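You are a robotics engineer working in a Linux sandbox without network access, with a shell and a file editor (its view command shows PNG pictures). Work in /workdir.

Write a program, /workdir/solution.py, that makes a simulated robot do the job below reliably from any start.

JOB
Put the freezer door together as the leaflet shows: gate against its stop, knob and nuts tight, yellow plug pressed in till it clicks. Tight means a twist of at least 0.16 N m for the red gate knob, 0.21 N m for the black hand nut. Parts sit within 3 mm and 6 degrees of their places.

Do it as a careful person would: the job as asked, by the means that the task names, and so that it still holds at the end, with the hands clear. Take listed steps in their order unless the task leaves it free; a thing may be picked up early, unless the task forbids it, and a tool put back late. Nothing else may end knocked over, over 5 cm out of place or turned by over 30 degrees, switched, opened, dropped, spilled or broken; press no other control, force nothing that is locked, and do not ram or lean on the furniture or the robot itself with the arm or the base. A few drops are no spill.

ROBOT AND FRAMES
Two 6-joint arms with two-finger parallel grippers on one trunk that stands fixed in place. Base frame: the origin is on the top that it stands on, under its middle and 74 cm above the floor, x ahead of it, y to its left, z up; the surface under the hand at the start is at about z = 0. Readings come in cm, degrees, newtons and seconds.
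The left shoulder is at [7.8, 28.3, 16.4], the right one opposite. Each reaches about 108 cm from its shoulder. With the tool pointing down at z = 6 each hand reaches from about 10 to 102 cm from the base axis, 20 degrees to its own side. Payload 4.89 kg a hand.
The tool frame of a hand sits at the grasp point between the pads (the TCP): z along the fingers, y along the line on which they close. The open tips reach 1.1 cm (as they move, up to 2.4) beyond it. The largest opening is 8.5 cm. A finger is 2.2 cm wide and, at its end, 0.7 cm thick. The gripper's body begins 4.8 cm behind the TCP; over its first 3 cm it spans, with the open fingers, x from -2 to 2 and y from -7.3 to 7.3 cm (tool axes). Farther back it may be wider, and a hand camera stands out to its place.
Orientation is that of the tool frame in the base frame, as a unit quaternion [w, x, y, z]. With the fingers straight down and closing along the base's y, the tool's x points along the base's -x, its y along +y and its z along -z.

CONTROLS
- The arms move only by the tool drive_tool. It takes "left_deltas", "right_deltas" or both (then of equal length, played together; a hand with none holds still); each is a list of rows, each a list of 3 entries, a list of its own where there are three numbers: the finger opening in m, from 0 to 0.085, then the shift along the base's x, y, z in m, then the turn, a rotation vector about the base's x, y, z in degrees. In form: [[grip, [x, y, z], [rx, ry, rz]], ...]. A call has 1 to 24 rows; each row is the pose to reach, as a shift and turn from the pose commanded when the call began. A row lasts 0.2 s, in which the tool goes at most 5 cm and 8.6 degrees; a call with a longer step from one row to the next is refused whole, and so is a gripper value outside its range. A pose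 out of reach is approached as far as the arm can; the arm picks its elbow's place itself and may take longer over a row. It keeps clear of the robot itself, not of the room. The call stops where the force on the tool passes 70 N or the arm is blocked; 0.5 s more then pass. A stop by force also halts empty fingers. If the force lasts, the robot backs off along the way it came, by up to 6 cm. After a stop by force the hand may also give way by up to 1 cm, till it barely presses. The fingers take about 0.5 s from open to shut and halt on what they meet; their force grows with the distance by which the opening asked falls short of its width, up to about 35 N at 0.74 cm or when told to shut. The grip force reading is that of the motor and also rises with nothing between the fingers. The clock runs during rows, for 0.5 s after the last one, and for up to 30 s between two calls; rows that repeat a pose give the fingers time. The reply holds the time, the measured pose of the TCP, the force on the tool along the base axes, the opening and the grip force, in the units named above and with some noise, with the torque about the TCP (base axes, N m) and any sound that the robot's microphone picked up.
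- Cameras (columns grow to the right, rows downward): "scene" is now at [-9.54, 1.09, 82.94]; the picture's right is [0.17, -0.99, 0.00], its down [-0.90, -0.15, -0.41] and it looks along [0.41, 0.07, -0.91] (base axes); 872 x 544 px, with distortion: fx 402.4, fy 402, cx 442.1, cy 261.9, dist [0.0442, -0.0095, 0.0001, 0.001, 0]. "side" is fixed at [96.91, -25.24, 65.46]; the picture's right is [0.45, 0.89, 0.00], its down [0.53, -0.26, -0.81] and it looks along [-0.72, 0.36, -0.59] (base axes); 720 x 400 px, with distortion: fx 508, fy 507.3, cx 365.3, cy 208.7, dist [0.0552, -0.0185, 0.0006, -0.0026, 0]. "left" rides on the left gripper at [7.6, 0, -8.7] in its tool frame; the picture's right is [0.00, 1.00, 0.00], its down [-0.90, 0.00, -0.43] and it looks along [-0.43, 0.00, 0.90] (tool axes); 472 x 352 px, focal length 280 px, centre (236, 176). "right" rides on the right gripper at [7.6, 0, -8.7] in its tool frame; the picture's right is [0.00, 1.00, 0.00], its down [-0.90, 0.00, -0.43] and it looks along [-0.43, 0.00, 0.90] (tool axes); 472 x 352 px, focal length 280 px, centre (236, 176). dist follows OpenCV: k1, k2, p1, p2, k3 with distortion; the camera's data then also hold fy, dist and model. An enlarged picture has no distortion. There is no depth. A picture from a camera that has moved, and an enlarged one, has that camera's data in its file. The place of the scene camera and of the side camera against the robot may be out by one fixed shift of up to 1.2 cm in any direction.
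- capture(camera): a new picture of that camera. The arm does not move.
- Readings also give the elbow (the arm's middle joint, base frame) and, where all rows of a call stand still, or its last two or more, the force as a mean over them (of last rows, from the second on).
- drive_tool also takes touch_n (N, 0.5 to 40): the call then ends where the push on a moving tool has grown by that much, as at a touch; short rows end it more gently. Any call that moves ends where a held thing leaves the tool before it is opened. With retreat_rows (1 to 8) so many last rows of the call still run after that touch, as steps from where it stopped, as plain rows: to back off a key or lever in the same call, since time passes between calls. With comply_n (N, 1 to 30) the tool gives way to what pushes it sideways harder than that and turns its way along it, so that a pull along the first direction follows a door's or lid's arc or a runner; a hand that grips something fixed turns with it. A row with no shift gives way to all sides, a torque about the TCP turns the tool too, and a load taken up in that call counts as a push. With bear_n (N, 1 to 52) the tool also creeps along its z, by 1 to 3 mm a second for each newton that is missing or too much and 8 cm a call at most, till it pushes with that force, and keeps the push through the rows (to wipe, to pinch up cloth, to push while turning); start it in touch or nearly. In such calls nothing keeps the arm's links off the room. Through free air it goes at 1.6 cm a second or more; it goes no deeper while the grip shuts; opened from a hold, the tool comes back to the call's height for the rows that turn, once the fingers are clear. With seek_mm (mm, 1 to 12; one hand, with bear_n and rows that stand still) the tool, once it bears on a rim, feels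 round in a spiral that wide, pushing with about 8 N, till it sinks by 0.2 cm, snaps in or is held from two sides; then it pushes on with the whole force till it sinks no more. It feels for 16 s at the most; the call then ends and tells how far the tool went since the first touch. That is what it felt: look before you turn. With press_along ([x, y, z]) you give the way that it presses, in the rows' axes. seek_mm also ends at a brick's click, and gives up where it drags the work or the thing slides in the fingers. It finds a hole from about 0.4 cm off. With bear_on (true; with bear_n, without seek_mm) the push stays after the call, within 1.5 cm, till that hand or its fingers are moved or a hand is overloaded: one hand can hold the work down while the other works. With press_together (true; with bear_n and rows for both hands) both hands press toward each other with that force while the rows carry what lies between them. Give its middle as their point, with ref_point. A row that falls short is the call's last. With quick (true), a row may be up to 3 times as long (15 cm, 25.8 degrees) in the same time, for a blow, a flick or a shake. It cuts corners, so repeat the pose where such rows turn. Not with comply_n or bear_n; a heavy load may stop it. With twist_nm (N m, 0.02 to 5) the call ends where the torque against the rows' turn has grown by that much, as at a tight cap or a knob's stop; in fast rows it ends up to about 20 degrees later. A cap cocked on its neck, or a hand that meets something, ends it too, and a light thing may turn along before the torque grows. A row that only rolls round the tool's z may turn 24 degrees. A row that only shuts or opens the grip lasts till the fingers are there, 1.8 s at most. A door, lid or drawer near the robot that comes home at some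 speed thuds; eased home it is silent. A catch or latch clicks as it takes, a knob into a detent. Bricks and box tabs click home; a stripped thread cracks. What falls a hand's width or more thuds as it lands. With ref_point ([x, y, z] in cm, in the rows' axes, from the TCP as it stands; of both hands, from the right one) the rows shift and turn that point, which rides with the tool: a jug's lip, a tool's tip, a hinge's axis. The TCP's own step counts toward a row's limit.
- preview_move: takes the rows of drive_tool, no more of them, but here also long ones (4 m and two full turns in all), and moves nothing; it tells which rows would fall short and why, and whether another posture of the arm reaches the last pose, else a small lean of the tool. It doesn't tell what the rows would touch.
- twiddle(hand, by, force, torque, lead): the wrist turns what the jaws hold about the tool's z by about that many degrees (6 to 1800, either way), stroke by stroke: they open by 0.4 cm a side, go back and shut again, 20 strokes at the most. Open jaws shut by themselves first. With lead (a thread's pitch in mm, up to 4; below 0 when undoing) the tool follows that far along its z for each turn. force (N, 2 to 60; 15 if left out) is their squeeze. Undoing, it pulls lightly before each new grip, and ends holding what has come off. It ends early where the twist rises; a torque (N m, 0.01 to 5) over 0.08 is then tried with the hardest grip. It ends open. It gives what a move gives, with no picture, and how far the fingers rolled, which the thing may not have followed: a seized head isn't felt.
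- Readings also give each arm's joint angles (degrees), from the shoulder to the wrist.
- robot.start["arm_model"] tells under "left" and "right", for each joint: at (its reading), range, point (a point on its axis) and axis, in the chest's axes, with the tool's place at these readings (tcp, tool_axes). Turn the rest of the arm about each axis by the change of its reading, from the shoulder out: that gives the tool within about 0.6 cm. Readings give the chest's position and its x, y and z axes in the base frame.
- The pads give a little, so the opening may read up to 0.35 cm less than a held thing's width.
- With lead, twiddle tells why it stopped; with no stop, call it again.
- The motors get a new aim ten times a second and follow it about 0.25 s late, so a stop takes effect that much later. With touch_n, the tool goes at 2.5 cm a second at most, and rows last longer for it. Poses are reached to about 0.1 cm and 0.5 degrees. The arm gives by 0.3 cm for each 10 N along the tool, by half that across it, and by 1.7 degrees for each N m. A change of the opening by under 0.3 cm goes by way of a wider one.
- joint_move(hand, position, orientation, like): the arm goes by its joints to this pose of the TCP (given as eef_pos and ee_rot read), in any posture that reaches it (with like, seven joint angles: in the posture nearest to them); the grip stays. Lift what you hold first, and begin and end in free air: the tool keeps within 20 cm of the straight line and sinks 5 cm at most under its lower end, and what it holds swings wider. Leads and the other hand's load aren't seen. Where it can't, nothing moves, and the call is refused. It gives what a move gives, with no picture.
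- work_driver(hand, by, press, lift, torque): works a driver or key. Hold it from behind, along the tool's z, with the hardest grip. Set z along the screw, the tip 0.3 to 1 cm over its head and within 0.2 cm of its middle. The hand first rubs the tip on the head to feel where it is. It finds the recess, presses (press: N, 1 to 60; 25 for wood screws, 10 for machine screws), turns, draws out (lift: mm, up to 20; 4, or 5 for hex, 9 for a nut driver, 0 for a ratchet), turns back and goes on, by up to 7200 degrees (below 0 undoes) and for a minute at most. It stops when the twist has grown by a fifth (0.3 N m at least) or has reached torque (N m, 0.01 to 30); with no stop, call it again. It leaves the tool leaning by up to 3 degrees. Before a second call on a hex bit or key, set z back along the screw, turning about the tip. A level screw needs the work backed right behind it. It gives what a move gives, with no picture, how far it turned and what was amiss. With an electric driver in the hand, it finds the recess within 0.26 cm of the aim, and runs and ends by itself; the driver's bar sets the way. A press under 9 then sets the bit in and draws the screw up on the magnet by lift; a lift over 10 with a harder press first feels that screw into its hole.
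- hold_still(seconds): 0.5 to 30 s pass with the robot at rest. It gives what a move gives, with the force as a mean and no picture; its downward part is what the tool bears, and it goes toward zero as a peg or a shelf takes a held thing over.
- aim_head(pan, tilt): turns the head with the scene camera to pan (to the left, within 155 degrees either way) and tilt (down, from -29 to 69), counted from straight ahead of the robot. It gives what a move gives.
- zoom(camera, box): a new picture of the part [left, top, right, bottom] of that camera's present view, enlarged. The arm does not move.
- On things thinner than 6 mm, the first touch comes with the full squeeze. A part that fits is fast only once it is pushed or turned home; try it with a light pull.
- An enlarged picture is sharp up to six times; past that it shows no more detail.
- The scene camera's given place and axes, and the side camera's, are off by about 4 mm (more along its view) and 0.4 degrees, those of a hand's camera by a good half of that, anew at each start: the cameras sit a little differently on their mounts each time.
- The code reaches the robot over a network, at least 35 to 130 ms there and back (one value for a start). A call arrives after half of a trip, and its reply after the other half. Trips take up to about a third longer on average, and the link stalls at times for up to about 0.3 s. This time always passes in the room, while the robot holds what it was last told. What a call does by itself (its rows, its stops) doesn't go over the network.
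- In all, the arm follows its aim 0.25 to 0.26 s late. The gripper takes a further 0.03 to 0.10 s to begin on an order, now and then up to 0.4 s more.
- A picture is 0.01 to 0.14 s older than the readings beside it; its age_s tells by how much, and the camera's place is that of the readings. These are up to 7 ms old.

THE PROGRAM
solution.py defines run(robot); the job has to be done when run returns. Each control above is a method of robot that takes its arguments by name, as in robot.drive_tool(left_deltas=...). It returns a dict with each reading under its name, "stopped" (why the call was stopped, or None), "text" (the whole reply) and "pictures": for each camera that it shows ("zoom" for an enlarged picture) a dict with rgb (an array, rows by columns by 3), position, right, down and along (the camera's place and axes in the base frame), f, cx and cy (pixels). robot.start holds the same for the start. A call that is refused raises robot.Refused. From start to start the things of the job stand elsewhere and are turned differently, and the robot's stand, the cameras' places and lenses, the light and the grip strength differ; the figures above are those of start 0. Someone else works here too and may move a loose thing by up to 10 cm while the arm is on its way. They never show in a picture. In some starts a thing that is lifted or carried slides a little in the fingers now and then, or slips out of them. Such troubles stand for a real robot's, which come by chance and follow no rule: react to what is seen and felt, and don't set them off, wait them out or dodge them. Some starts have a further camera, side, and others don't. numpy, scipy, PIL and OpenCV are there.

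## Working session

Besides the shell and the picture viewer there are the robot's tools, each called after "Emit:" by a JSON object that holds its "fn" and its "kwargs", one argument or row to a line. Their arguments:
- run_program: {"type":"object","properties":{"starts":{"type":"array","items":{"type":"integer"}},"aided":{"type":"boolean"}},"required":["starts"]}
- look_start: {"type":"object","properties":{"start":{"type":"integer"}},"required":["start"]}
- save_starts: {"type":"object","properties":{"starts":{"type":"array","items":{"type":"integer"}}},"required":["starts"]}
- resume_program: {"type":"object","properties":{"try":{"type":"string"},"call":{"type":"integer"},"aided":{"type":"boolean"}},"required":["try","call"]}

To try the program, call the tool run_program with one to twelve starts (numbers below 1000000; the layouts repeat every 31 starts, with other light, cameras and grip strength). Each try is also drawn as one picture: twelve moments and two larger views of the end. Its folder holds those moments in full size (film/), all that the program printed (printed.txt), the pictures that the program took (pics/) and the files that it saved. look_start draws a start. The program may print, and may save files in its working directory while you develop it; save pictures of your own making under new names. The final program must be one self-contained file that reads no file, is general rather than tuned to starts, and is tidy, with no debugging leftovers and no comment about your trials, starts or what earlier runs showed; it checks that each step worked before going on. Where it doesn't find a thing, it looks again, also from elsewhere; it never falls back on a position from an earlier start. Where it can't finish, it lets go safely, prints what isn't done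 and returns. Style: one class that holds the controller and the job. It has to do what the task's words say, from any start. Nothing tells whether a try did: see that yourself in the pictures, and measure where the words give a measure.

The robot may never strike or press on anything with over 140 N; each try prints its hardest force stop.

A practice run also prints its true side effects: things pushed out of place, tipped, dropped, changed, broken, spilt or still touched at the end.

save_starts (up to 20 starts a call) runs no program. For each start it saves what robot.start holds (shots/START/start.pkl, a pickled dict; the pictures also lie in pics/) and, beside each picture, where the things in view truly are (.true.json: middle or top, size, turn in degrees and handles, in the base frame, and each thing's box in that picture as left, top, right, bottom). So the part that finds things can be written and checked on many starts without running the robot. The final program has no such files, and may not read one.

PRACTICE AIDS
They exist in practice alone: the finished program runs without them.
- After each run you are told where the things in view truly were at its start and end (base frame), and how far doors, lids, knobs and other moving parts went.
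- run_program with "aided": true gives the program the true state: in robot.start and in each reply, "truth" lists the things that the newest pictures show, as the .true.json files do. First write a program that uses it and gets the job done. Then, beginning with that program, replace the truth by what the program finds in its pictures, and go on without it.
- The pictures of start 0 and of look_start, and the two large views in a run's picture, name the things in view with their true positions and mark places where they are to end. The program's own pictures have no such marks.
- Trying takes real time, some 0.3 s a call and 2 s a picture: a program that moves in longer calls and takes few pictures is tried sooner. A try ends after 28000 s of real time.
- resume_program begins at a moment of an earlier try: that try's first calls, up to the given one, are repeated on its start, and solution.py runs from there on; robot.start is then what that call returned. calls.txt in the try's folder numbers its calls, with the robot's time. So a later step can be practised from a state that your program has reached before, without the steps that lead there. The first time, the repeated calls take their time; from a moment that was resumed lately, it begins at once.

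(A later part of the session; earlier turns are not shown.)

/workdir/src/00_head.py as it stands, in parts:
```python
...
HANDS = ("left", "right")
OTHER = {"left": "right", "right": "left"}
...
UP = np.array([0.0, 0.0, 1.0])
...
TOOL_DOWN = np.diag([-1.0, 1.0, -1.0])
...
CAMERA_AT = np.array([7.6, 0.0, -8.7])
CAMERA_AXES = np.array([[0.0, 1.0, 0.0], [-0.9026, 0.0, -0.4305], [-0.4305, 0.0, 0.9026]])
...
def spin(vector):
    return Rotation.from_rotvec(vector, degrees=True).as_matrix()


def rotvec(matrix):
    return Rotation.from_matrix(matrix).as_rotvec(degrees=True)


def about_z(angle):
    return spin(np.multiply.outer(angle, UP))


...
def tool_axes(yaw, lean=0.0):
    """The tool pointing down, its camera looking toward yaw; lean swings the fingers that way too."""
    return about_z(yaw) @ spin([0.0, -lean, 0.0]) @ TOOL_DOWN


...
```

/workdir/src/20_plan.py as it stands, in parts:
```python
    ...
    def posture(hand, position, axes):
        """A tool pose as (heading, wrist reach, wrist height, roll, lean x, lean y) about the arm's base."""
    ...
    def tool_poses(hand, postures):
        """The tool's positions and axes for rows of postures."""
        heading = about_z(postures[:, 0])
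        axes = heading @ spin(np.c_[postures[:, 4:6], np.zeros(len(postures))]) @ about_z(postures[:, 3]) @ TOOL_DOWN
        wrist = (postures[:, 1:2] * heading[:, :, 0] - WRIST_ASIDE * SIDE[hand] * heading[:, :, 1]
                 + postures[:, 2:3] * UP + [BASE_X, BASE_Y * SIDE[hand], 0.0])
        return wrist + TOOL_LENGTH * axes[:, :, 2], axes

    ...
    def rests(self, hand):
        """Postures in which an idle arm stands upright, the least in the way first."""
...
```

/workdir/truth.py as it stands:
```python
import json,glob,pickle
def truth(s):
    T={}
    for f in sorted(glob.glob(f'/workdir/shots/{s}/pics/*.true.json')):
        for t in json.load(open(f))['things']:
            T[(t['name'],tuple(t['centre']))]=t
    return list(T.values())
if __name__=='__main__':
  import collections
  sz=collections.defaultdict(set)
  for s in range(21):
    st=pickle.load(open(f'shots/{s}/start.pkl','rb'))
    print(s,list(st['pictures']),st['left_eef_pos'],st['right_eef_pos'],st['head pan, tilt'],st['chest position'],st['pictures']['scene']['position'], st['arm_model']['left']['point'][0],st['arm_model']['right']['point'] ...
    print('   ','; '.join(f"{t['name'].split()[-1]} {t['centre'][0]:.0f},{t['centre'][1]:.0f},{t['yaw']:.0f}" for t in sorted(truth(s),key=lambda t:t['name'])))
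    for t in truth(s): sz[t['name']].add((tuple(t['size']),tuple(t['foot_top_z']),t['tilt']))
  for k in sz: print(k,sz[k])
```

```bash
cd /workdir && cat src/20_plan.py && cat feas.py && cat fit.py
```

```text
    # ------------------------------------------------------------------ arm geometry

    @staticmethod
    def posture(hand, position, axes):
        """A tool pose as (heading, wrist reach, wrist height, roll, lean x, lean y) about the arm's base."""
        wrist = position - TOOL_LENGTH * axes[:, 2] - [BASE_X, BASE_Y * SIDE[hand], 0.0]
        radius = max(np.hypot(*wrist[:2]), WRIST_ASIDE + 1e-6)
        heading = np.degrees(np.arctan2(wrist[1], wrist[0]) + SIDE[hand] * np.arcsin(WRIST_ASIDE / radius))
        local = about_z(-heading) @ axes
        normal = np.cross(-UP, local[:, 2])
        size = np.linalg.norm(normal)
        lean = normal * np.degrees(np.arctan2(size, -local[2, 2])) / max(size, 1e-9)
        upright = spin(-lean) @ local
        roll = np.degrees(np.arctan2(-upright[1, 0], -upright[0, 0]))
        return np.array([heading, np.sqrt(radius ** 2 - WRIST_ASIDE ** 2), wrist[2], roll, lean[0], lean[1]])

    @staticmethod
    def tool_poses(hand, postures):
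        """The tool's positions and axes for rows of postures."""
        heading = about_z(postures[:, 0])
        axes = heading @ spin(np.c_[postures[:, 4:6], np.zeros(len(postures))]) @ about_z(postures[:, 3]) @ TOOL_DOWN
        wrist = (postures[:, 1:2] * heading[:, :, 0] - WRIST_ASIDE * SIDE[hand] * heading[:, :, 1]
                 + postures[:, 2:3] * UP + [BASE_X, BASE_Y * SIDE[hand], 0.0])
        return wrist + TOOL_LENGTH * axes[:, :, 2], axes

    def body(self, hand, postures, opening):
        """Spheres (x, y, z, r) that cover the arm, by section, and which of the postures are in reach."""
        tcp, axes = self.tool_poses(hand, postures)
        x, y, z = axes[:, :, 0], axes[:, :, 1], axes[:, :, 2]
        heading = about_z(postures[:, 0])
        ahead, aside = heading[:, :, 0], SIDE[hand] * heading[:, :, 1]
        foot = np.tile([BASE_X, BASE_Y * SIDE[hand], 0.0], (len(postures), 1))
        shoulder = foot + SHOULDER_Z * UP
        wrist3 = tcp - TOOL_LENGTH * z
        out = unit(SIDE[hand] * np.cross(z, aside))
        wrist2 = wrist3 - WRIST_OUT * out
        wrist1 = wrist2 + 12.7 * aside
        forward, rise = ((wrist1 - shoulder) * ahead).sum(1), wrist1[:, 2] - SHOULDER_Z
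        span = np.hypot(forward, rise)
        bend = (UPPER_ARM ** 2 + span ** 2 - FOREARM ** 2) / (2 * UPPER_ARM * span)
        pitch = np.arctan2(rise, forward) + np.arccos(np.clip(bend, -1, 1))
        elbow = shoulder + UPPER_ARM * (np.cos(pitch)[:, None] * ahead + np.sin(pitch)[:, None] * UP)
        reachable = ((span > 13.0) & (span < 81.0) & (postures[:, 1] > 8.0) & (np.abs(postures[:, 3]) <= MAX_ROLL)
                     & (np.abs(postures[:, 0]) < 165.0))

        def chain(start, end, radius, count):
            centres = start[:, None] + np.linspace(0, 1, count)[:, None] * (end - start)[:, None]
            return np.concatenate([centres, np.full(centres.shape[:2] + (1,), radius)], 2)

        tip, half = tcp + tip_reach(opening) * z, opening / 2
        sections = {
            "trunk": [chain(foot, foot, 7.5, 1), chain(foot + 6 * UP, shoulder + 2 * UP, 6.0, 4),
                      chain(shoulder - 5 * aside, shoulder - 15.8 * aside, 6.0, 3),
                      chain(shoulder - 13.8 * aside, elbow - 13.8 * aside, 5.1, 11)],
            "forearm": [chain(elbow - 14.7 * aside, elbow - 2.7 * aside, 5.6, 4),
                        chain(elbow - 0.7 * aside, wrist1, 4.0, 11)],
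            "wrist": [chain(wrist1 + 2 * aside, wrist2, 4.1, 5), chain(wrist2 - out, wrist3 + out, 4.1, 4)],
            "hand": [chain(wrist3 - 2 * z, tcp - 8.5 * z, 4.1, 6),
                     chain(tcp - 4.5 * x - 11 * z, tcp - 4.5 * x - 8 * z, 1.8, 2),
                     chain(tcp + 7.6 * x - 9.3 * z, tcp + 4.5 * x - 12 * z, 2.0, 2)]
                    + [chain(tcp + s * (5.2 + 0.1 * opening) * y - 9.5 * z, tip + s * (half + 1.7) * y - 5.6 * z, 1.6, 3)
                       for s in (1, -1)],
            "fingers": [chain(tip + s * (half + 0.5) * y - 3.5 * z, tip + s * (half + 0.3) * y - 1.1 * z, 1.1, 3)
                        for s in (1, -1)],
        }
        return {name: np.concatenate(parts, 1) for name, parts in sections.items()}, reachable

    @staticmethod
    def gap(first, second):
        """The least gap, for each posture, between two sets of spheres."""
        first, second = first.astype(np.float32), second.astype(np.float32)
        apart = first[:, :, None, :3] - second[:, None, :, :3]
        distance = np.sqrt(np.einsum("ijkl,ijkl->ijk", apart, apart))
        return (distance - first[:, :, None, 3] - second[:, None, :, 3]).min((1, 2))

    def mast(self):
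        """Spheres that cover the head's mast and the bracket that pans with it."""
        ahead = about_z(self.head_pan)[:, 0]
        spheres = [np.r_[2.5 * UP, 5.4]]
        spheres += [np.r_[along * ahead + 10.5 * UP, 2.7] for along in np.linspace(-11.0, 5.0, 6)]
        spheres += [np.r_[-12.0 * t * ahead + (10.0 + 68.0 * t) * UP, 2.2] for t in np.linspace(0.05, 1.0, 18)]
        return np.array(spheres + [np.r_[-9.0 * ahead + 83.0 * UP, 8.0]])[None]

    def room_gap(self, spheres):
        """The least gap to the walls at the bench's ends and to the leaflet."""
        centres, radius = spheres[..., :3], spheres[..., 3]
        gap = np.minimum(self.walls[1] - centres[..., 1], centres[..., 1] - self.walls[0]) - radius
        if self.leaflet is not None:
            board = (centres - [*self.leaflet[:2], 0.0]) @ about_z(self.leaflet[2]) @ spin([0.0, -LEAFLET_SLOPE, 0.0])
            beyond = np.stack([np.maximum(board[..., 0] - LEAFLET_LENGTH, 0.0),
                               np.maximum(np.abs(board[..., 1]) - LEAFLET_HALF_WIDTH, 0.0),
                               np.maximum(board[..., 2], 0.0)], -1)
            gap = np.minimum(gap, np.linalg.norm(beyond, axis=-1) - radius)
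        return gap.min(1)

    def clearance(self, hand, postures, opening, other=None, floor=0.0):
        """For each posture, the room left beyond the margins; below zero it can't be taken.

        other is the other arm's posture; floor is the height that the fingertips must keep.
        """
        postures = np.atleast_2d(postures)
        arm, reachable = self.body(hand, postures, opening)
        whole = np.concatenate(list(arm.values()), 1)
        tool = np.concatenate([arm["hand"], arm["fingers"]], 1)
        gaps = [self.gap(tool, arm["trunk"]) - 3.0, self.gap(arm["wrist"], arm["trunk"]) - 4.0,
                self.gap(tool[:, 6:], arm["forearm"]) - 3.0, self.gap(whole, self.mast()) - 0.8,
                self.room_gap(whole[:, 5:]) - 1.0, (arm["hand"][..., 2] - arm["hand"][..., 3]).min(1) - 2.0]
        if floor:
            gaps.append((tool[..., 2] - tool[..., 3]).min(1) - floor)
        if other is not None:
            parked = np.concatenate(list(self.body(OTHER[hand], other[None], 4.0)[0].values()), 1)
            gaps.append(self.gap(whole, parked) - 2.4)
        return np.where(reachable, np.min(gaps, 0), -99.0)

    def between(self, hand, first, last):
        """The postures from first to last, in steps that one row of a move can take."""
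        ends = self.tool_poses(hand, first + np.linspace(0, 1, 9)[:, None] * (last - first))
        shift = np.linalg.norm(np.diff(ends[0], axis=0), axis=1).max()
        turn = np.linalg.norm(rotvec(ends[1][1:] @ ends[1][:-1].transpose(0, 2, 1)), axis=1).max()
        count = int(np.ceil(max(8 * shift / 4.4, 8 * turn / 7.8, np.abs(last - first)[0] / 7.0, 1.0)))
        return first + np.linspace(0, 1, count + 1)[1:, None] * (last - first)

    def routes(self, hand, first, last, opening, other, floor):
        """Yields clear ways from one posture to another: straight if it can be, else by way of others."""
        ends = self.clearance(hand, [first, last], opening, other, floor)

        def leg(start, end, least):
            steps = self.between(hand, start, end)
            return steps if self.clearance(hand, steps, opening, other, floor).min() >= least else None

        least = np.minimum(ends - 0.05, 0.0)
        straight = leg(first, last, least.min())
        if straight is not None:
            yield straight
        random = np.random.default_rng(0)
        from_first, to_last = [], []
        for attempt in range(160):
            anchor = (first + random.random() * (last - first), first, last)[attempt % 3]
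            via = anchor + random.normal(size=6) * [16, 12, 10, 20, 0, 0] * (0.5 + attempt / 80) + [0, 3, 5, 0, 0, 0]
            if self.clearance(hand, via, opening, other, floor)[0] < 0.5:
                continue
            there, onward = leg(first, via, least[0]), leg(via, last, least[1])
            if there is not None and onward is not None:
                yield np.vstack([there, onward])
            elif there is not None or onward is not None:
                (from_first if onward is None else to_last).append(there if onward is None else np.vstack([via, onward]))
                pairs = [(there, tail) for tail in to_last] if onward is None else [(head, to_last[-1]) for head in from_first]
                for head, tail in pairs[-6:]:
                    middle = leg(head[-1], tail[0], 0.0)
                    if middle is not None:
                        yield np.vstack([head, middle, tail[1:]])

    def rests(self, hand):
        """Postures in which an idle arm stands upright, the least in the way first."""
        side = SIDE[hand]
        options = np.array([[-side * inward, reach, height, 0.0, 0.0, 0.0]
                            for inward in (60, 45, 75, 30, 90, 15, 105, 0, -20)
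                            for reach, height in ((28, 92), (38, 84), (45, 62))], float)
        return options[self.clearance(hand, options, 4.0) > 0.5]

import time,pickle,sys
exec(open('src/00_head.py').read()+'class J:\n'+open('src/20_plan.py').read())
from truth import truth
j=J()
for s in range(21):
    T=truth(s); j.head_pan=pickle.load(open(f'shots/{s}/start.pkl','rb'))['head pan, tilt'][0]; j.walls=(-57,57) if len(sys.argv)<2 else (-61,61)
    lf=[t for t in T if 'leaf' in t['name']]
    if lf: a=lf[0]['yaw']+90; j.leaflet=np.r_[np.array(lf[0]['centre'][:2])-9.65*about_z(a)[:2,0],a]
    else: j.leaflet=np.array([-8,14,172.])
    rests={h:j.rests(h) for h in HANDS}; out=[]
    t0=time.time()
    for t in T:
        k=t['name'].split()[-1]
        if k in('leaflet','carton','plate'): continue
        c=np.array([*t['centre'][:2],0.]); yaws=np.arange(0,360,30.); g=dict(seal=2.6,gate=4.5,bar=4,chute=6.5,knob=4.5,spring=3,nut=4.6,neck=6,plug=3.5)[k]; zt=dict(seal=.8,gate=.9,bar=.4,chute=2,knob=.8,spring=.6,nut=.4,neck=2.5,plug=1.2)[k]
        if k in('gate','chute'): yaws=t['yaw']+np.arange(4)*90
        if k=='bar': yaws=t['yaw']+np.arange(2)*180
        if k=='gate': c=c+about_z(t['yaw'])@[0,3.2,0]
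        best={}
        for lean in (0,15,30,42):
          for h in HANDS:
            P=[]
            for y in yaws:
              for l in {lean,-lean}:
                R=tool_axes(y,l); p=c+UP*(zt+1.1*abs(np.sin(np.radians(l))))-R[:,2]*tip_reach(g)
                if k=='seal': p=p+R[:,1]*2.2
                P+=[j.posture(h,p,R),j.posture(h,p-R[:,2]*8,R),j.posture(h,p+UP*10,R)]
            for i,r in enumerate(rests[OTHER[h]]):
                cl=j.clearance(h,np.array(P),g,r).reshape(-1,3).min(1).max()
                if cl>0: best[h[0]]=(lean,i,round(float(cl),1)); break
          if best: break
        if not best or list(best.values())[0][0]>0 or min(v[1] for v in best.values())>0: out.append(f"{k}({c[0]:.0f},{c[1]:.0f}):{best}")
    print(s,[len(r) for r in rests.values()],[r[0,:3] for r in rests.values()],*out,'%.1f'%(time.time()-t0))
import numpy as np, cv2, pickle
from scipy.spatial.transform import Rotation as Rot
from scipy.optimize import least_squares
from scipy.ndimage import gaussian_filter1d
def Rz(a): return Rot.from_euler('z',a,degrees=True).as_matrix()
def cam(p,cal=np.zeros(6)):
    A=np.array([p['right'],p['down'],p['along']]); 
    return p['position']+A.T@cal[:3], Rot.from_rotvec(cal[3:6],degrees=True).as_matrix()@A
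def proj(p,X,cal=np.zeros(6)):
    P,A=cam(p,cal); c=(np.atleast_2d(X)-P)@A.T
    return np.c_[p['cx']-.5+p['f']*c[:,0]/c[:,2],p['cy']-.5+p['f']*c[:,1]/c[:,2]]
def ray(p,uv,cal=np.zeros(6)):
    P,A=cam(p,cal); d=np.array([(uv[0]+.5-p['cx'])/p['f'],(uv[1]+.5-p['cy'])/p['f'],1])@A; return P,d/np.linalg.norm(d)
def circ(x,y,z,r,n=40,a0=0,a1=360):
    a=np.radians(a0+(a1-a0)*(np.arange(n)+.5)/n); return np.c_[x+r*np.cos(a),y+r*np.sin(a),np.full(n,z),-np.sin(a),np.cos(a),0*a]
def seg(a,b,n=10):
    a=np.array(a,float);b=np.array(b,float);t=(np.arange(n)+.5)/n; d=(b-a)/np.linalg.norm(b-a)
    return np.c_[a+t[:,None]*(b-a),np.tile(d,(n,1))]
def place(M,pose):
    R=Rz(pose[2]); return np.c_[M[:,:3]@R.T+[pose[0],pose[1],0],M[:,3:]@R.T]
def edges(p,W,cal,rng,chroma=False):
    q=proj(p,W[:,:3],cal); t=proj(p,W[:,:3]+.01*W[:,3:],cal)-q; t/=np.linalg.norm(t,axis=1)[:,None]; n=np.c_[t[:,1],-t[:,0]]
    s=np.arange(-rng-2,rng+2.1,.5); 
    G=q[:,None,None]+s[None,:,None,None]*n[:,None,None]+np.array([-2,-1,0,1,2])[None,None,:,None]*t[:,None,None]
    G=G.astype(np.float32); im=p['rgb'].astype(np.float32)
    v=cv2.remap(im,G[...,0].reshape(len(q),-1),G[...,1].reshape(len(q),-1),cv2.INTER_LINEAR).reshape(len(q),len(s),5,3).mean(2)
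    g=gaussian_filter1d(v,1.5,axis=1,order=1,mode='nearest')*2
    m=np.linalg.norm(g,axis=2)
    if chroma: m=np.abs(g[...,0]-g[...,2])+.5*m
    m2=m*np.exp(-.5*(s/rng)**2); k=np.clip(m2.argmax(1),1,len(s)-2); i=np.arange(len(q))
    a,b,c=m[i,k-1],m[i,k],m[i,k+1]; off=s[k]+.5*np.clip((a-c)/(2*(a-2*b+c)-1e-9),-1,1)
    H,Wd=im.shape[:2]; ok=(b>4)&(q[:,0]>4)&(q[:,0]<Wd-5)&(q[:,1]>4)&(q[:,1]<H-5)&(np.abs(off)<rng)
    return q+off[:,None]*n,n,ok
def draw(p,W,cal=np.zeros(6),sc=2,col=(0,255,255),im=None):
    if im is None: im=cv2.resize(p['rgb'][:,:,::-1],None,fx=sc,fy=sc,interpolation=cv2.INTER_CUBIC)
    for u in proj(p,W[:,:3],cal):
        u=(u+.5)*sc-.5
        if np.abs(u).max()<5000: cv2.circle(im,(int(u[0]*16),int(u[1]*16)),14,col,-1,cv2.LINE_AA,4)
    return im
def ortho(p,pose,half,z,res,cal=np.zeros(6),c=(0,0),grid=1):
    u=np.arange(-half[0],half[0],res)+c[0]; v=(np.arange(-half[1],half[1],res)+c[1])[::-1]; U,V=np.meshgrid(u,v)
    X=np.c_[U.ravel(),V.ravel(),np.full(U.size,z)]@Rz(pose[2]).T+[pose[0],pose[1],0]
    q=proj(p,X,cal).astype(np.float32).reshape(*U.shape,2)
    im=cv2.remap(p['rgb'],q[...,0],q[...,1],cv2.INTER_CUBIC)[:,:,::-1].copy()
    if grid:
        for x in np.arange(np.ceil(u[0]/grid)*grid,u[-1],grid):
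            for y in np.arange(np.ceil(v[-1]/grid)*grid,v[0],grid):
                cv2.circle(im,(int(round((x-u[0])/res)),int(round((v[0]-y)/res))),1,(0,0,255) if abs(x)%5<.01 or abs(y)%5<.01 else (0,255,255),-1)
    return im
def gn(res,x,sig,prior=None,it=4):
    x=np.array(x,float)
    for _ in range(it):
        r=res(x); J=np.array([(res(x+1e-4*e)-r)/1e-4 for e in np.eye(len(x))]).T
        w=1/(1+(r/sig)**2)**2; H=J.T@(J*w[:,None]); g=J.T@(w*r)
        if prior is not None: H=H+np.diag(prior[1]); g=g+prior[1]*(x-prior[0])
        x=x-np.linalg.solve(H+1e-6*np.eye(len(x)),g)
    return x
def side(x,y,z0,z1,r,C,n=6):
    d=np.array([C[0]-x,C[1]-y]); D=np.linalg.norm(d); a=np.arctan2(d[1],d[0]); b=np.arccos(min(1,r/D))
    return np.vstack([seg([x+r*np.cos(a+s*b),y+r*np.sin(a+s*b),z0],[x+r*np.cos(a+s*b),y+r*np.sin(a+s*b),z1],n) for s in(1,-1)])
def bundle(L,model,G,fixed,cals,freecal,rngs,prior=.3,chroma=True):
    """G: dict with x,y,yaw + geometry"""
    keys=[k for k in G if k not in fixed]; x=np.r_[[G[k] for k in keys],cals['left'],cals['right']] if freecal else np.array([G[k] for k in keys],float)
    def un(x):
        g=dict(G); g.update(zip(keys,x)); return g,(dict(left=x[-12:-6],right=x[-6:]) if freecal else cals)
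    def W(g,l):
        C=Rz(-g['yaw'])@(l['pic']['position']-[g['x'],g['y'],0]); return place(model(g,C),[g['x'],g['y'],g['yaw']])
    for rng in rngs:
        g,c=un(x); sc=[l['pic']['f']/np.linalg.norm(l['pic']['position']-[g['x'],g['y'],2])/10 for l in L]
        E=[edges(l['pic'],W(g,l),c[l['cam']],max(2,rng*s),chroma) for l,s in zip(L,sc)]
        def res(x,sep=False):
            g,c=un(x); r=[((proj(l['pic'],W(g,l)[:,:3],c[l['cam']])-e)*n).sum(1)[ok]/s for l,(e,n,ok),s in zip(L,E,sc)]
            return r if sep else np.concatenate(r)
        x=gn(res,x,rng/2.5,(x.copy(),np.full(len(x),prior)),2)
    g,c=un(x); print({k:round(float(v),3) for k,v in g.items()},c if freecal else '','res mm',np.array([np.median(np.abs(r)) if len(r) else 0 for r in res(x,True)]).round(2))
    return g,c,W
_a=np.radians(25.5); N=np.array([[0,1,0],[-np.cos(_a),0,-np.sin(_a)],[-np.sin(_a),0,np.cos(_a)]])
def loadlog(f,fix=True,rot=np.zeros(3)):
    L=pickle.load(open(f,'rb'))
    for l in L:
        if fix and l['cam'] in l['poses']:
            p=l['pic']; t,R=l['poses'][l['cam']]; A=np.array([p['right'],p['down'],p['along']])@Rot.from_rotvec(rot,degrees=True).as_matrix()
            p['right'],p['down'],p['along']=A; p['position']=t+A.T@N@[7.6,0,-8.7]
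    return L
def rect(x0,x1,y0,y1,z,n=8,cut=0):
    return np.vstack([seg([x0+cut,y0,z],[x1-cut,y0,z],n),seg([x1,y0+cut,z],[x1,y1-cut,z],n),seg([x1-cut,y1,z],[x0+cut,y1,z],n),seg([x0,y1-cut,z],[x0,y0+cut,z],n)])
def arc(x,y,z,r,C,near,n=20,span=80):
    a=np.degrees(np.arctan2(C[1]-y,C[0]-x))+(0 if near else 180); return circ(x,y,z,r,n,a-span,a+span)
```

View /workdir/start0/pics/000_scene.png

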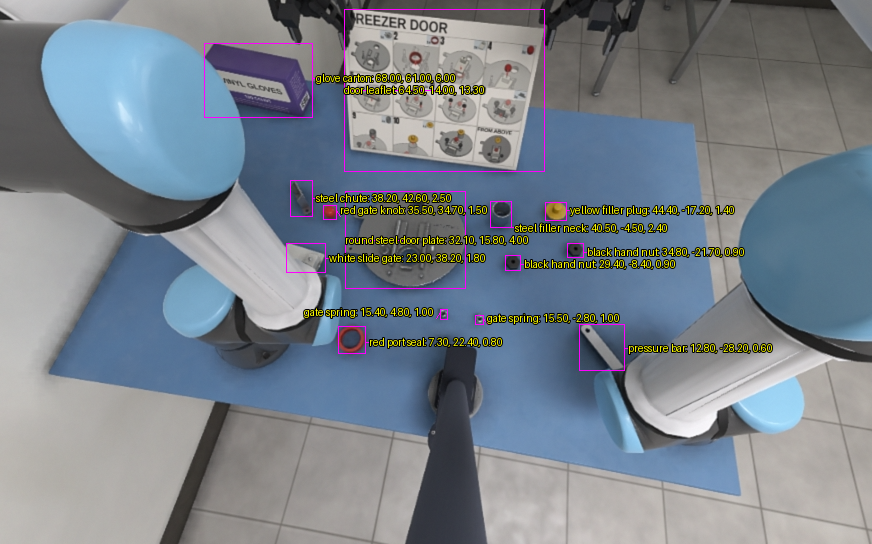

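```bash
cd /workdir && ls pics runs runs/001_start0 runs/001_start0/pics | head -120; cat exp.py; cat cal1.py; cat truth.py; cat mont.py
```

```text
pics:

runs:
001_start0
004_start0
005_start0
006_start0

runs/001_start0:
calls.txt
film
film.png
pics
printed.txt
solution.py

runs/001_start0/pics:
000_left.json
000_left.png
000_right.json
000_right.png
000_scene.json
000_scene.png
000_side.json
000_side.png
001_zoom.json
001_zoom.png
002_zoom.json
002_zoom.png
003_zoom.json
003_zoom.png
004_zoom.json
004_zoom.png
005_zoom.json
005_zoom.png
006_zoom.json
006_zoom.png
007_zoom.json
007_zoom.png
008_zoom.json
008_zoom.png
009_zoom.json
009_zoom.png
010_zoom.json
010_zoom.png
011_zoom.json
011_zoom.png
012_zoom.json
012_zoom.png
013_zoom.json
013_zoom.png
014_zoom.json
014_zoom.png
015_zoom.json
015_zoom.png
016_zoom.json
016_zoom.png
017_zoom.json
017_zoom.png
def run(robot):
    b=Bot(robot); rng=np.random.default_rng(1); out=[]
    # gripper shape, leaflet
    b.move('right',[35,-15,25],down(0),show=False); b.move('left',[35,22,25],down(0),show=False)
    b.move('right',[35,-8,22],down(0),show=False); 
    b.move('left',[35,22,28],down(-90),show=False)
    b.move('right',[35,-12,20],down(90),show=False)
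    b.move('right',[35,-12,20],down(0),show=False)
    for w in (8.5,3,0):
        b.grip('right',w,4)
        p=robot.start['pictures']['side']; u=proj(p,[35,-12,27])[0]; b.pic('side',[u[0]-110,u[1]-65,u[0]+110,u[1]+65]); b.log[-1]['w']=w
    b.move('right',[35,-12,20],down(65),show=False)
    for w in (8.5,3):
        b.grip('right',w,4); b.pic('side',[u[0]-110,u[1]-65,u[0]+110,u[1]+65]); b.log[-1]['w']=w
    b.move('right',[35,-12,20],down(-20),show=False)
    for w in (8.5,3):
        b.grip('right',w,4); b.pic('side',[u[0]-110,u[1]-65,u[0]+110,u[1]+65]); b.log[-1]['w']=w
    p=robot.start['pictures']['scene']
    b.pic('scene',[345,5,545,175]); b.pic('scene',[475,128,525,168]); b.pic('scene',[430,125,480,165]); b.pic('scene',[475,85,525,125])
    b.save()
    def probe(h,n,gen):
        for i in range(n):
            p0,Ra=b.pose(h); P,Rs,g=gen(); 
            rows=[[g/100,list((p-p0)/100),list(Rot.from_matrix(R@Ra.T).as_rotvec(degrees=True))] for p,R in zip(P,Rs)]
            try: t=robot.preview_move(**{h+'_deltas':rows})['text']
            except robot.Refused as e: t='REF '+str(e)
            out.append(dict(h=h,P=P,R=Rs,g=g,t=t,poses={k:b.pose(k) for k in('left','right')}))
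    def toward(c,a0,a1,r0,yaw0,leanmax):
        def gen():
            a=rng.uniform(a0,a1); z=rng.choice([3,3,8,15,25]); d=Rz(a)@[1,0,0]; 
            R=Rot.from_rotvec(np.cross([0,0,1],d)*rng.choice([0,0,1])*rng.uniform(0,leanmax),degrees=True).as_matrix()@down(yaw0+rng.uniform(-130,130))
            P=[np.array([*c,z])+d*r for r in np.linspace(r0,r0-23,24)]
            return P,[R]*24,rng.choice([2,8.5])
        return gen
    t=time.time()
    b.move('left',[50,42,35],down(0),show=False); b.move('right',[30,-10,20],down(40),show=False)
    probe('right',100,toward([6,-42],0,100,32,40,40))
    probe('right',100,toward([0,0],-90,60,27,60,20))
    b.move('left',[10,18,45],down(-60),show=False)
    b.move('left',[-5,20,50],down(-70),show=False)
    probe('right',100,toward([6,42],-100,10,30,60,20))
    print(time.time()-t,b.s['left_joint angles'],b.pose('left')[0])
    pickle.dump(out,open('probe.pkl','wb'))
from fit import *
np.set_printoptions(precision=3,suppress=True,linewidth=170)
def model(g,C):
    z=g['zt']; M=[circ(0,0,z,g['R'],100,-145,145),circ(0,0,z,g['R'],8,168,192),circ(0,g['py'],z,g['pr'],30),circ(0,g['fy'],z,g['fr'],30)]
    for s in(1,-1):
        y=s*g['ly']; M+=[circ(g['lx'],y,z,g['lr'],10),seg([-12,y+g['lw'],z],[-13.4,y+g['lw'],z],5),seg([-12,y-g['lw'],z],[-13.4,y-g['lw'],z],5),seg([g['le'],y-.3,z],[g['le'],y+.3,z],3)]
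    return np.vstack(M)
G=dict(x=32.15,y=14.55,yaw=-87.6,zt=1.75,R=12,py=-4.8,pr=2.72,fy=8.2,fr=1.8,ly=4.5,lx=-13.2,lr=.35,lw=1.1,le=-14.3)
for fix,rot in((0,[0,0,0]),(1,[0,0,0]),(1,[-.04,-.1,-.07])):
  L=[l for l in loadlog('runs/005_start0/log.pkl',fix,np.array(rot)) if l['tag']=='plate']
  for hs in(['left'],['right'],['left','right']):
    print(fix,rot,hs); g,c,W=bundle([l for l in L if l['cam'] in hs],model,G,['R','ly','lw'],dict(left=np.zeros(6),right=np.zeros(6)),True,[8,6,4,3,2,1,1,.7])
pickle.dump((g,c),open('cal1.pkl','wb'))
import json,glob,pickle
def truth(s):
    T={}
    for f in sorted(glob.glob(f'/workdir/shots/{s}/pics/*.true.json')):
        for t in json.load(open(f))['things']:
            T[(t['name'],tuple(t['centre']))]=t
    return list(T.values())
if __name__=='__main__':
  import collections
  sz=collections.defaultdict(set)
  for s in range(21):
    st=pickle.load(open(f'shots/{s}/start.pkl','rb'))
    print(s,list(st['pictures']),st['left_eef_pos'],st['right_eef_pos'],st['head pan, tilt'],st['chest position'],st['pictures']['scene']['position'], st['arm_model']['left']['point'][0],st['arm_model']['right']['point'][0])
    print('   ','; '.join(f"{t['name'].split()[-1]} {t['centre'][0]:.0f},{t['centre'][1]:.0f},{t['yaw']:.0f}" for t in sorted(truth(s),key=lambda t:t['name'])))
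    for t in truth(s): sz[t['name']].add((tuple(t['size']),tuple(t['foot_top_z']),t['tilt']))
  for k in sz: print(k,sz[k])
import sys,cv2,numpy as np
def mont(files,out,cols=2,w=None):
    ims=[cv2.imread(f) if isinstance(f,str) else f for f in files]
    if w: ims=[cv2.resize(i,(w,int(i.shape[0]*w/i.shape[1])),interpolation=cv2.INTER_AREA if w<i.shape[1] else cv2.INTER_CUBIC) for i in ims]
    H=max(i.shape[0] for i in ims);W=max(i.shape[1] for i in ims)
    rows=(len(ims)+cols-1)//cols
    o=np.zeros((rows*H,cols*W,3),np.uint8)
    for k,i in enumerate(ims):
        o[k//cols*H:k//cols*H+i.shape[0],k%cols*W:k%cols*W+i.shape[1]]=i
    cv2.imwrite(out,o)
if __name__=='__main__':
    mont(sys.argv[4:],sys.argv[1],int(sys.argv[2]),int(sys.argv[3]))
```

```bash
cd /workdir && python3 mont.py /tmp/l.png 1 1400 runs/006_start0/pics/007_zoom.png; ls runs/006_start0/pics | head -30; python3 mont.py /tmp/m.png 4 436 runs/001_start0/pics/0*_zoom.png
```

```text
000_left.json
000_left.png
000_right.json
000_right.png
000_scene.json
000_scene.png
000_side.json
000_side.png
010_zoom.json
010_zoom.png
013_zoom.json
013_zoom.png
015_zoom.json
015_zoom.png
019_zoom.json
019_zoom.png
021_zoom.json
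021_zoom.png
025_zoom.json
025_zoom.png
027_zoom.json
027_zoom.png
028_zoom.json
028_zoom.png
029_zoom.json
029_zoom.png
030_zoom.json
030_zoom.png
031_zoom.json
031_zoom.png[ WARN:0@0.007] global loadsave.cpp:275 findDecoder imread_('runs/006_start0/pics/007_zoom.png'): can't open/read file: check file path/integrity
Traceback (most recent call last):
  File "/workdir/mont.py", line 12, in <module>
    mont(sys.argv[4:],sys.argv[1],int(sys.argv[2]),int(sys.argv[3]))
    ~~~~^^^^^^^^^^^^^^^^^^^^^^^^^^^^^^^^^^^^^^^^^^^^^^^^^^^^^^^^^^^^
  File "/workdir/mont.py", line 4, in mont
    if w: ims=[cv2.resize(i,(w,int(i.shape[0]*w/i.shape[1])),interpolation=cv2.INTER_AREA if w<i.shape[1] else cv2.INTER_CUBIC) for i in ims]
                                   ^^^^^^^
AttributeError: 'NoneType' object has no attribute 'shape'
```

View /tmp/m.png

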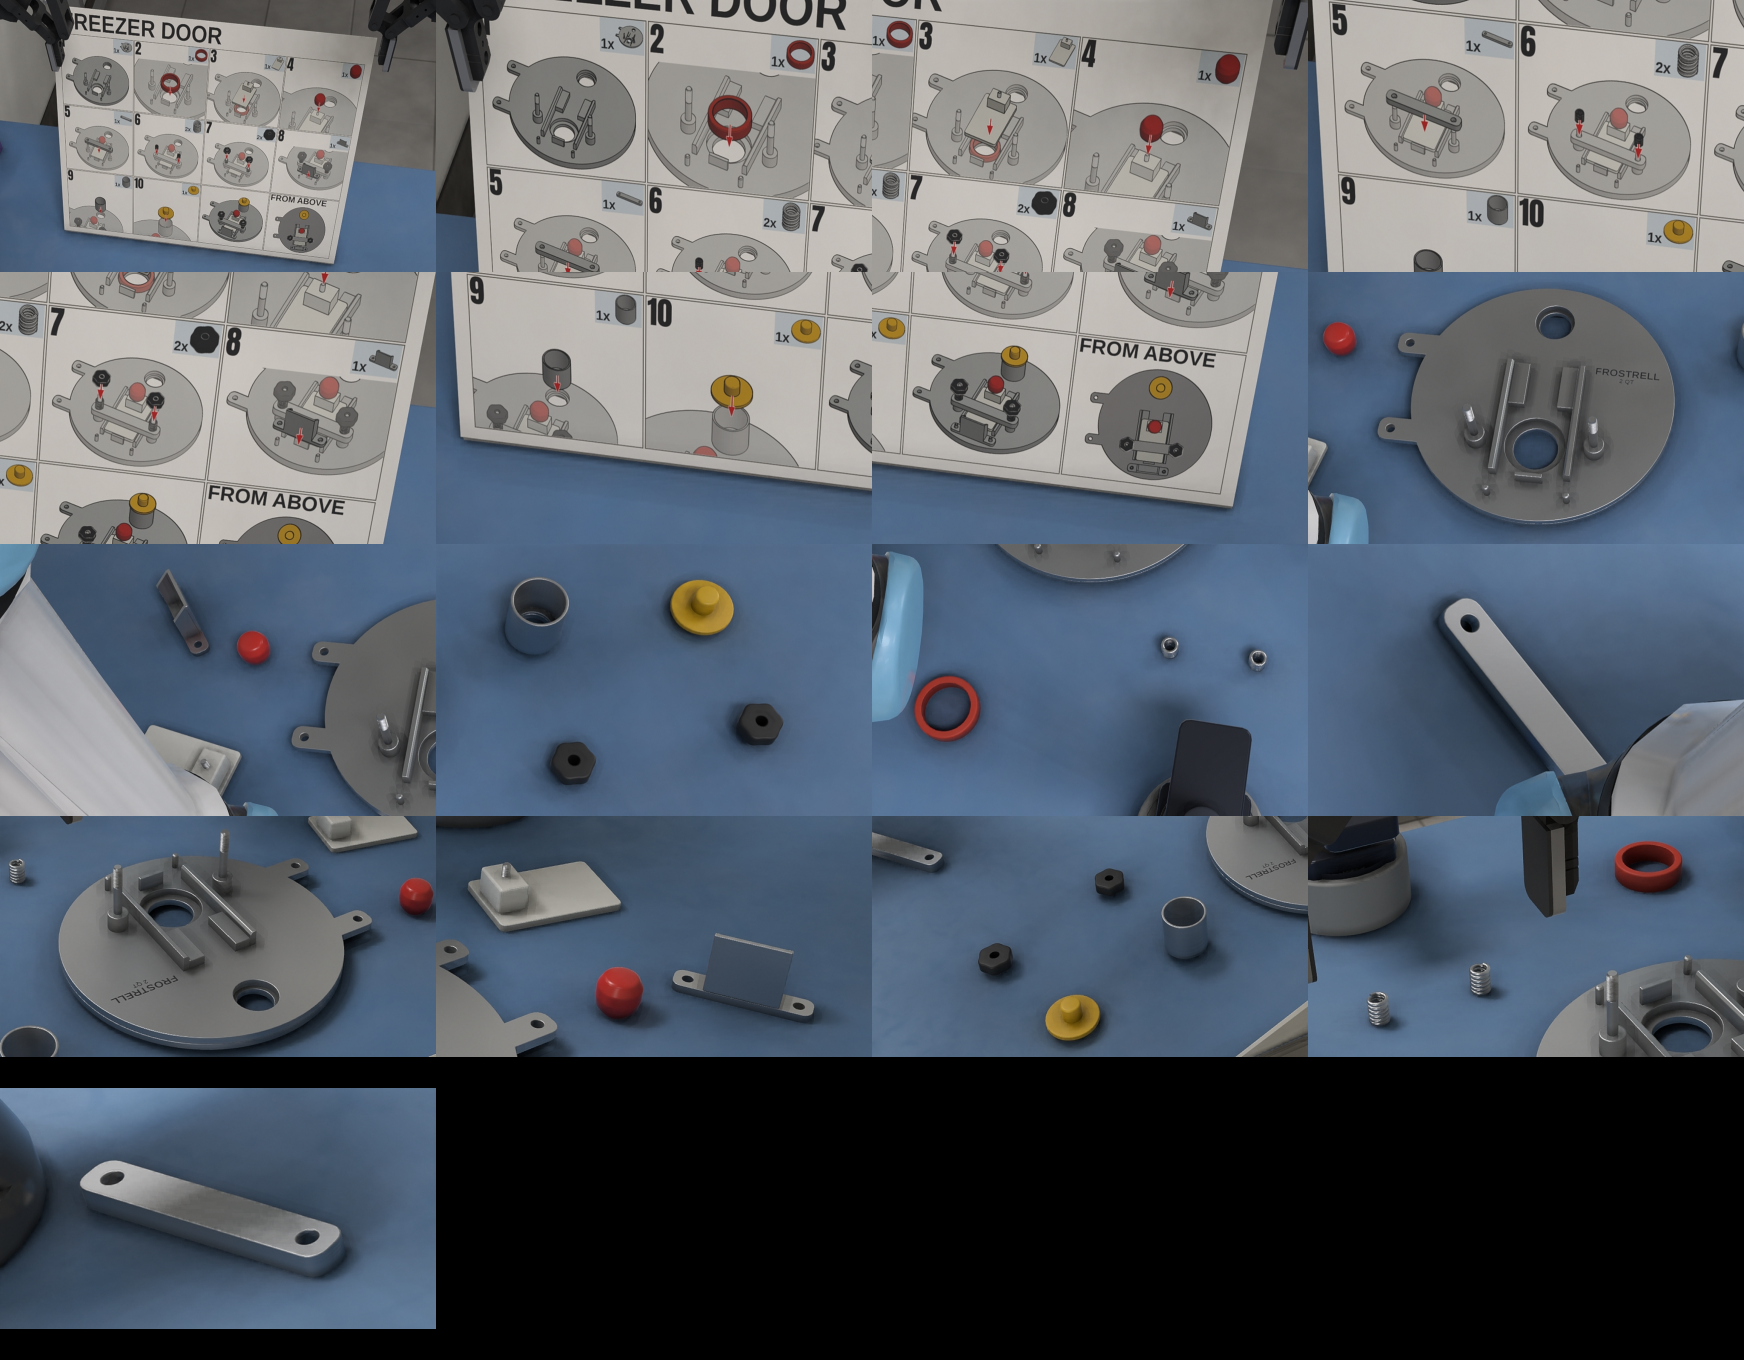

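```bash
cd /workdir && cat > src/10_motion.py <<'EOF'


class Setback(Exception):
    """A step did not go as planned."""


class DoorAssembler:
    """The controller for both arms, and the job."""

    def __init__(self, robot):
        self.robot = robot
        self.state = robot.start
        self.opening = {hand: 8.5 for hand in HANDS}
        self.head_pan = robot.start["head pan, tilt"][0]
        self.walls = (-57.0, 57.0)
        self.leaflet = None

    # ------------------------------------------------------------------ readings and moves

    def call(self, control, **arguments):
        reply = getattr(self.robot, control)(**arguments)
        if "left_eef_pos" in reply:
            self.state = reply
        return reply

    def pose(self, hand):
        w, x, y, z = self.state[hand + "_ee_rot"]
        return np.array(self.state[hand + "_eef_pos"]), Rotation.from_quat([x, y, z, w]).as_matrix()

    def width(self, hand):
        return self.state[hand + "_gripper_width"]

    def force(self, hand):
        return np.array(self.state[hand + "_force"])

    def rows(self, hand, positions, axes):
        here, facing = self.pose(hand)
        return [[self.opening[hand] / 100, ((position - here) / 100).tolist(), rotvec(turned @ facing.T).tolist()]
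                for position, turned in zip(positions, axes)]

    def follow(self, hand, positions, axes, hold=0, **options):
        """Drives through the poses, and tells why the tool stopped early if it did."""
        for first in range(0, len(positions), 20):
            rows = self.rows(hand, positions[first:first + 20], axes[first:first + 20])
            if first + 20 >= len(positions):
                rows += rows[-1:] * hold
            stopped = self.call("drive_tool", **{hand + "_deltas": rows}, **options)["stopped"]
            if stopped:
                return stopped
        return None

    def move(self, hand, position, axes=None, step=4.0, hold=0, **options):
        """Moves the tool in a straight line."""
        here, facing = self.pose(hand)
        turn = np.zeros(3) if axes is None else rotvec(axes @ facing.T)
        count = int(np.ceil(max(np.linalg.norm(position - here) / step, np.linalg.norm(turn) / 7.5, 1.0)))
        share = np.linspace(0, 1, count + 1)[1:, None]
        return self.follow(hand, here + share * (position - here), spin(share * turn) @ facing, hold, **options)

    def shift(self, hand, offset, **options):
        return self.move(hand, self.pose(hand)[0] + offset, **options)

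    def stay(self, hand, rows=3, **options):
        row = [self.opening[hand] / 100, [0.0, 0.0, 0.0], [0.0, 0.0, 0.0]]
        return self.call("drive_tool", **{hand + "_deltas": [row] * rows}, **options)

    def grip(self, hand, opening):
        self.opening[hand] = float(np.clip(opening, 0.0, 8.5))
        self.stay(hand, 2)

    def in_reach(self, hand, positions, axes):
        """Asks the robot whether it can take the tool through these poses."""
        keep = np.unique(np.linspace(len(positions) - 1, 0, min(len(positions), 20)).round().astype(int))
        try:
            reply = self.robot.preview_move(**{hand + "_deltas": self.rows(hand, positions[keep], axes[keep])})
        except self.robot.Refused:
            return False
        return "fall short" not in reply["text"]

    def present(self, hand):
        return self.posture(hand, *self.pose(hand))

    def travel(self, hand, posture, floor=9.0):
        """Takes the arm to a posture through free air."""
        routes = self.routes(hand, self.present(hand), posture, self.opening[hand], self.present(OTHER[hand]), floor)
        for _, route in zip(range(8), routes):
            positions, axes = self.tool_poses(hand, route)
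            if self.in_reach(hand, positions, axes):
                if self.follow(hand, positions, axes):
                    raise Setback(f"the {hand} arm was stopped on its way")
                return
        raise Setback(f"the {hand} arm has no clear way")

EOF
cat > dev.py <<'EOF'

import time, pickle
np.set_printoptions(precision=2, suppress=True, linewidth=170)
def down(yaw, lean=0): return tool_axes(yaw, lean)
class Dev(DoorAssembler):
    show = True
    log = []
    def call(self, control, **k):
        t = time.time(); r = super().call(control, **k)
        if self.show and 'left_eef_pos' in r:
            h = k.get('hand') or ('left' if 'left_deltas' in k else 'right')
            extra = [l for l in r['text'].split('\n') if l and not l.startswith(('left_', 'right_', 'chest', 'head pan', 'time_s'))]
            R = self.pose(h)[1]; w = rotvec(R @ TOOL_DOWN.T @ about_z(-np.degrees(np.arctan2(-R[1,0], -R[0,0]))))
            print(control[:5], h[0], {a: b for a, b in k.items() if 'deltas' not in a and a != 'hand'} or '', 't%.0f' % r['time_s'], r[h+'_eef_pos'], 'yaw%.1f' % np.degrees(np.arctan2(-R[1,0], -R[0,0])), w[:2].round(1), 'F', r[h+'_force'], 'M', r[h+'_moment'], 'w', r[h+'_gripper_width'], r[h+'_gripper_force'], r.get('stopped') or '', ' | '.join(extra)[:600])
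        return r
    def snap(self, cam, X=None, half=6, tag=''):
        if X is None: p = self.robot.capture(camera=cam)['pictures'][cam]
        else:
            if cam in HANDS:
                t, R = self.pose(cam); c = CAMERA_AXES @ (R.T @ (X - t) - CAMERA_AT); f, cx, cy, W, H = 280, 236, 176, 472, 352
            else:
                q = self.pics[cam]; c = np.array([q['right'], q['down'], q['along']]) @ (X - q['position']); f, cx, cy = q['f'], q['cx'], q['cy']; H, W = q['rgb'].shape[:2]
            w = min(W / 2, half * f / c[2]); hh = w * H / W
            u = np.clip(cx + f * c[0] / c[2], w, W - w); v = np.clip(cy + f * c[1] / c[2], hh, H - hh)
            p = self.robot.zoom(camera=cam, box=[u - w, v - hh, u + w, v + hh])['pictures']['zoom']
        self.log.append(dict(pic=p, cam=cam, tag=tag, poses={h: self.pose(h) for h in HANDS}, w={h: self.width(h) for h in HANDS}))
        cv2.imwrite('s%02d_%s_%s.png' % (len(self.log), cam, tag), p['rgb'][:, :, ::-1])
        return p
    def save(self): pickle.dump(self.log, open('log.pkl', 'wb'))
    def tr(self, name):
        r = self.robot.capture(camera='scene')
        for t in r.get('truth', []):
            if name in t['name']: print('   TRUTH', t['name'], t['centre'], t['yaw'], t['tilt'], t.get('foot_top_z'))
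    def goto(self, h, p, R):
        s = self.show; self.show = False; self.travel(h, self.posture(h, np.array(p, float), R)); self.show = s
    def rest(self, h):
        s = self.show; self.show = False; self.travel(h, self.rests(h)[0]); self.show = s
PL = np.array([32.156, 14.613, 0.]); PY = -87.14
def onp(x, y, z): return PL + about_z(PY) @ [x, y, z]
def dev(robot):
    d = Dev(robot); d.leaflet = np.array([54.9, 14.5, -3.])
    d.pics = dict(side=dict(position=np.array([96.91, -25.24, 65.46]), right=[0.45, 0.89, 0.00], down=[0.53, -0.26, -0.81], along=[-0.72, 0.36, -0.59], f=508, cx=365.3, cy=208.7, rgb=np.zeros((400, 720))))
    for h in HANDS: d.opening[h] = 8.5 if d.width(h) > 8 else d.width(h)
    return d
EOF
cat > exp.py <<'EOF'
def run(robot):
    d = dev(robot); h = 'right'
    d.rest('left'); print(d.present('left'))
    d.opening[h] = 2.6
    c = np.array([7.3, 22.4, 0]); R = down(100)
    g = c + R[:, 1] * 2.18
    d.goto(h, g + 14 * UP, R)
    d.move(h, g + 9 * UP, R, hold=2); d.stay(h); d.snap(h, c + UP, 5, 'seal')
    # small corrections
    for o in ([.05,0,0],[.05,0,0],[-.05,0,0],[-.05,0,0],[0,.05,0],[0,-.05,0],[0,0,.05],[0,0,-.05]):
        d.shift(h, np.array(o), hold=1)
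    d.move(h, g + 3.4 * UP, R, step=2, hold=2); d.move(h, g + 3.0 * UP, R, hold=2)
    d.snap(h, c + UP, 5, 'seal_open')
    d.grip(h, 0); d.snap(h, c + UP, 5, 'seal_shut'); d.stay(h)
    d.shift(h, 10 * UP, hold=2); d.snap(h, c + 11 * UP, 5, 'seal_up')
    R = down(PY + 0)
    for y in (PY, PY + 180):
        print(y, d.posture(h, onp(0, -4.81, 14), down(y)))
    d.save()
EOF
cat > mk.sh <<'EOF'
#!/bin/bash
cd /workdir; cat src/00_head.py src/10_motion.py src/20_plan.py dev.py ${1:-exp.py} > solution.py; python3 -c "import ast;ast.parse(open('solution.py').read())"
EOF
chmod +x mk.sh; ./mk.sh; python3 -c "
from truth import truth
for t in truth(0): print(t['name'],t['centre'],t['yaw'])"
```

```text
round steel door plate [32.1, 15.8, 4.0] -87.0
red port seal [7.3, 22.4, 0.8] -99.0
white slide gate [23.0, 38.2, 1.8] 171.0
pressure bar [12.8, -28.2, 0.6] -139.0
gate spring [15.5, -2.8, 1.0] -152.0
gate spring [15.4, 4.8, 1.0] 130.0
steel chute [38.2, 42.6, 2.5] 39.0
steel filler neck [40.5, -4.5, 2.4] 56.0
black hand nut [29.4, -8.4, 0.9] -106.0
black hand nut [34.8, -21.7, 0.9] 70.0
red gate knob [35.5, 34.7, 1.5] -7.0
yellow filler plug [44.4, -17.2, 1.4] -42.0
door leaflet [64.5, 14.0, 13.3] -90.0
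glove carton [68.0, 61.0, 6.0] -95.0
```

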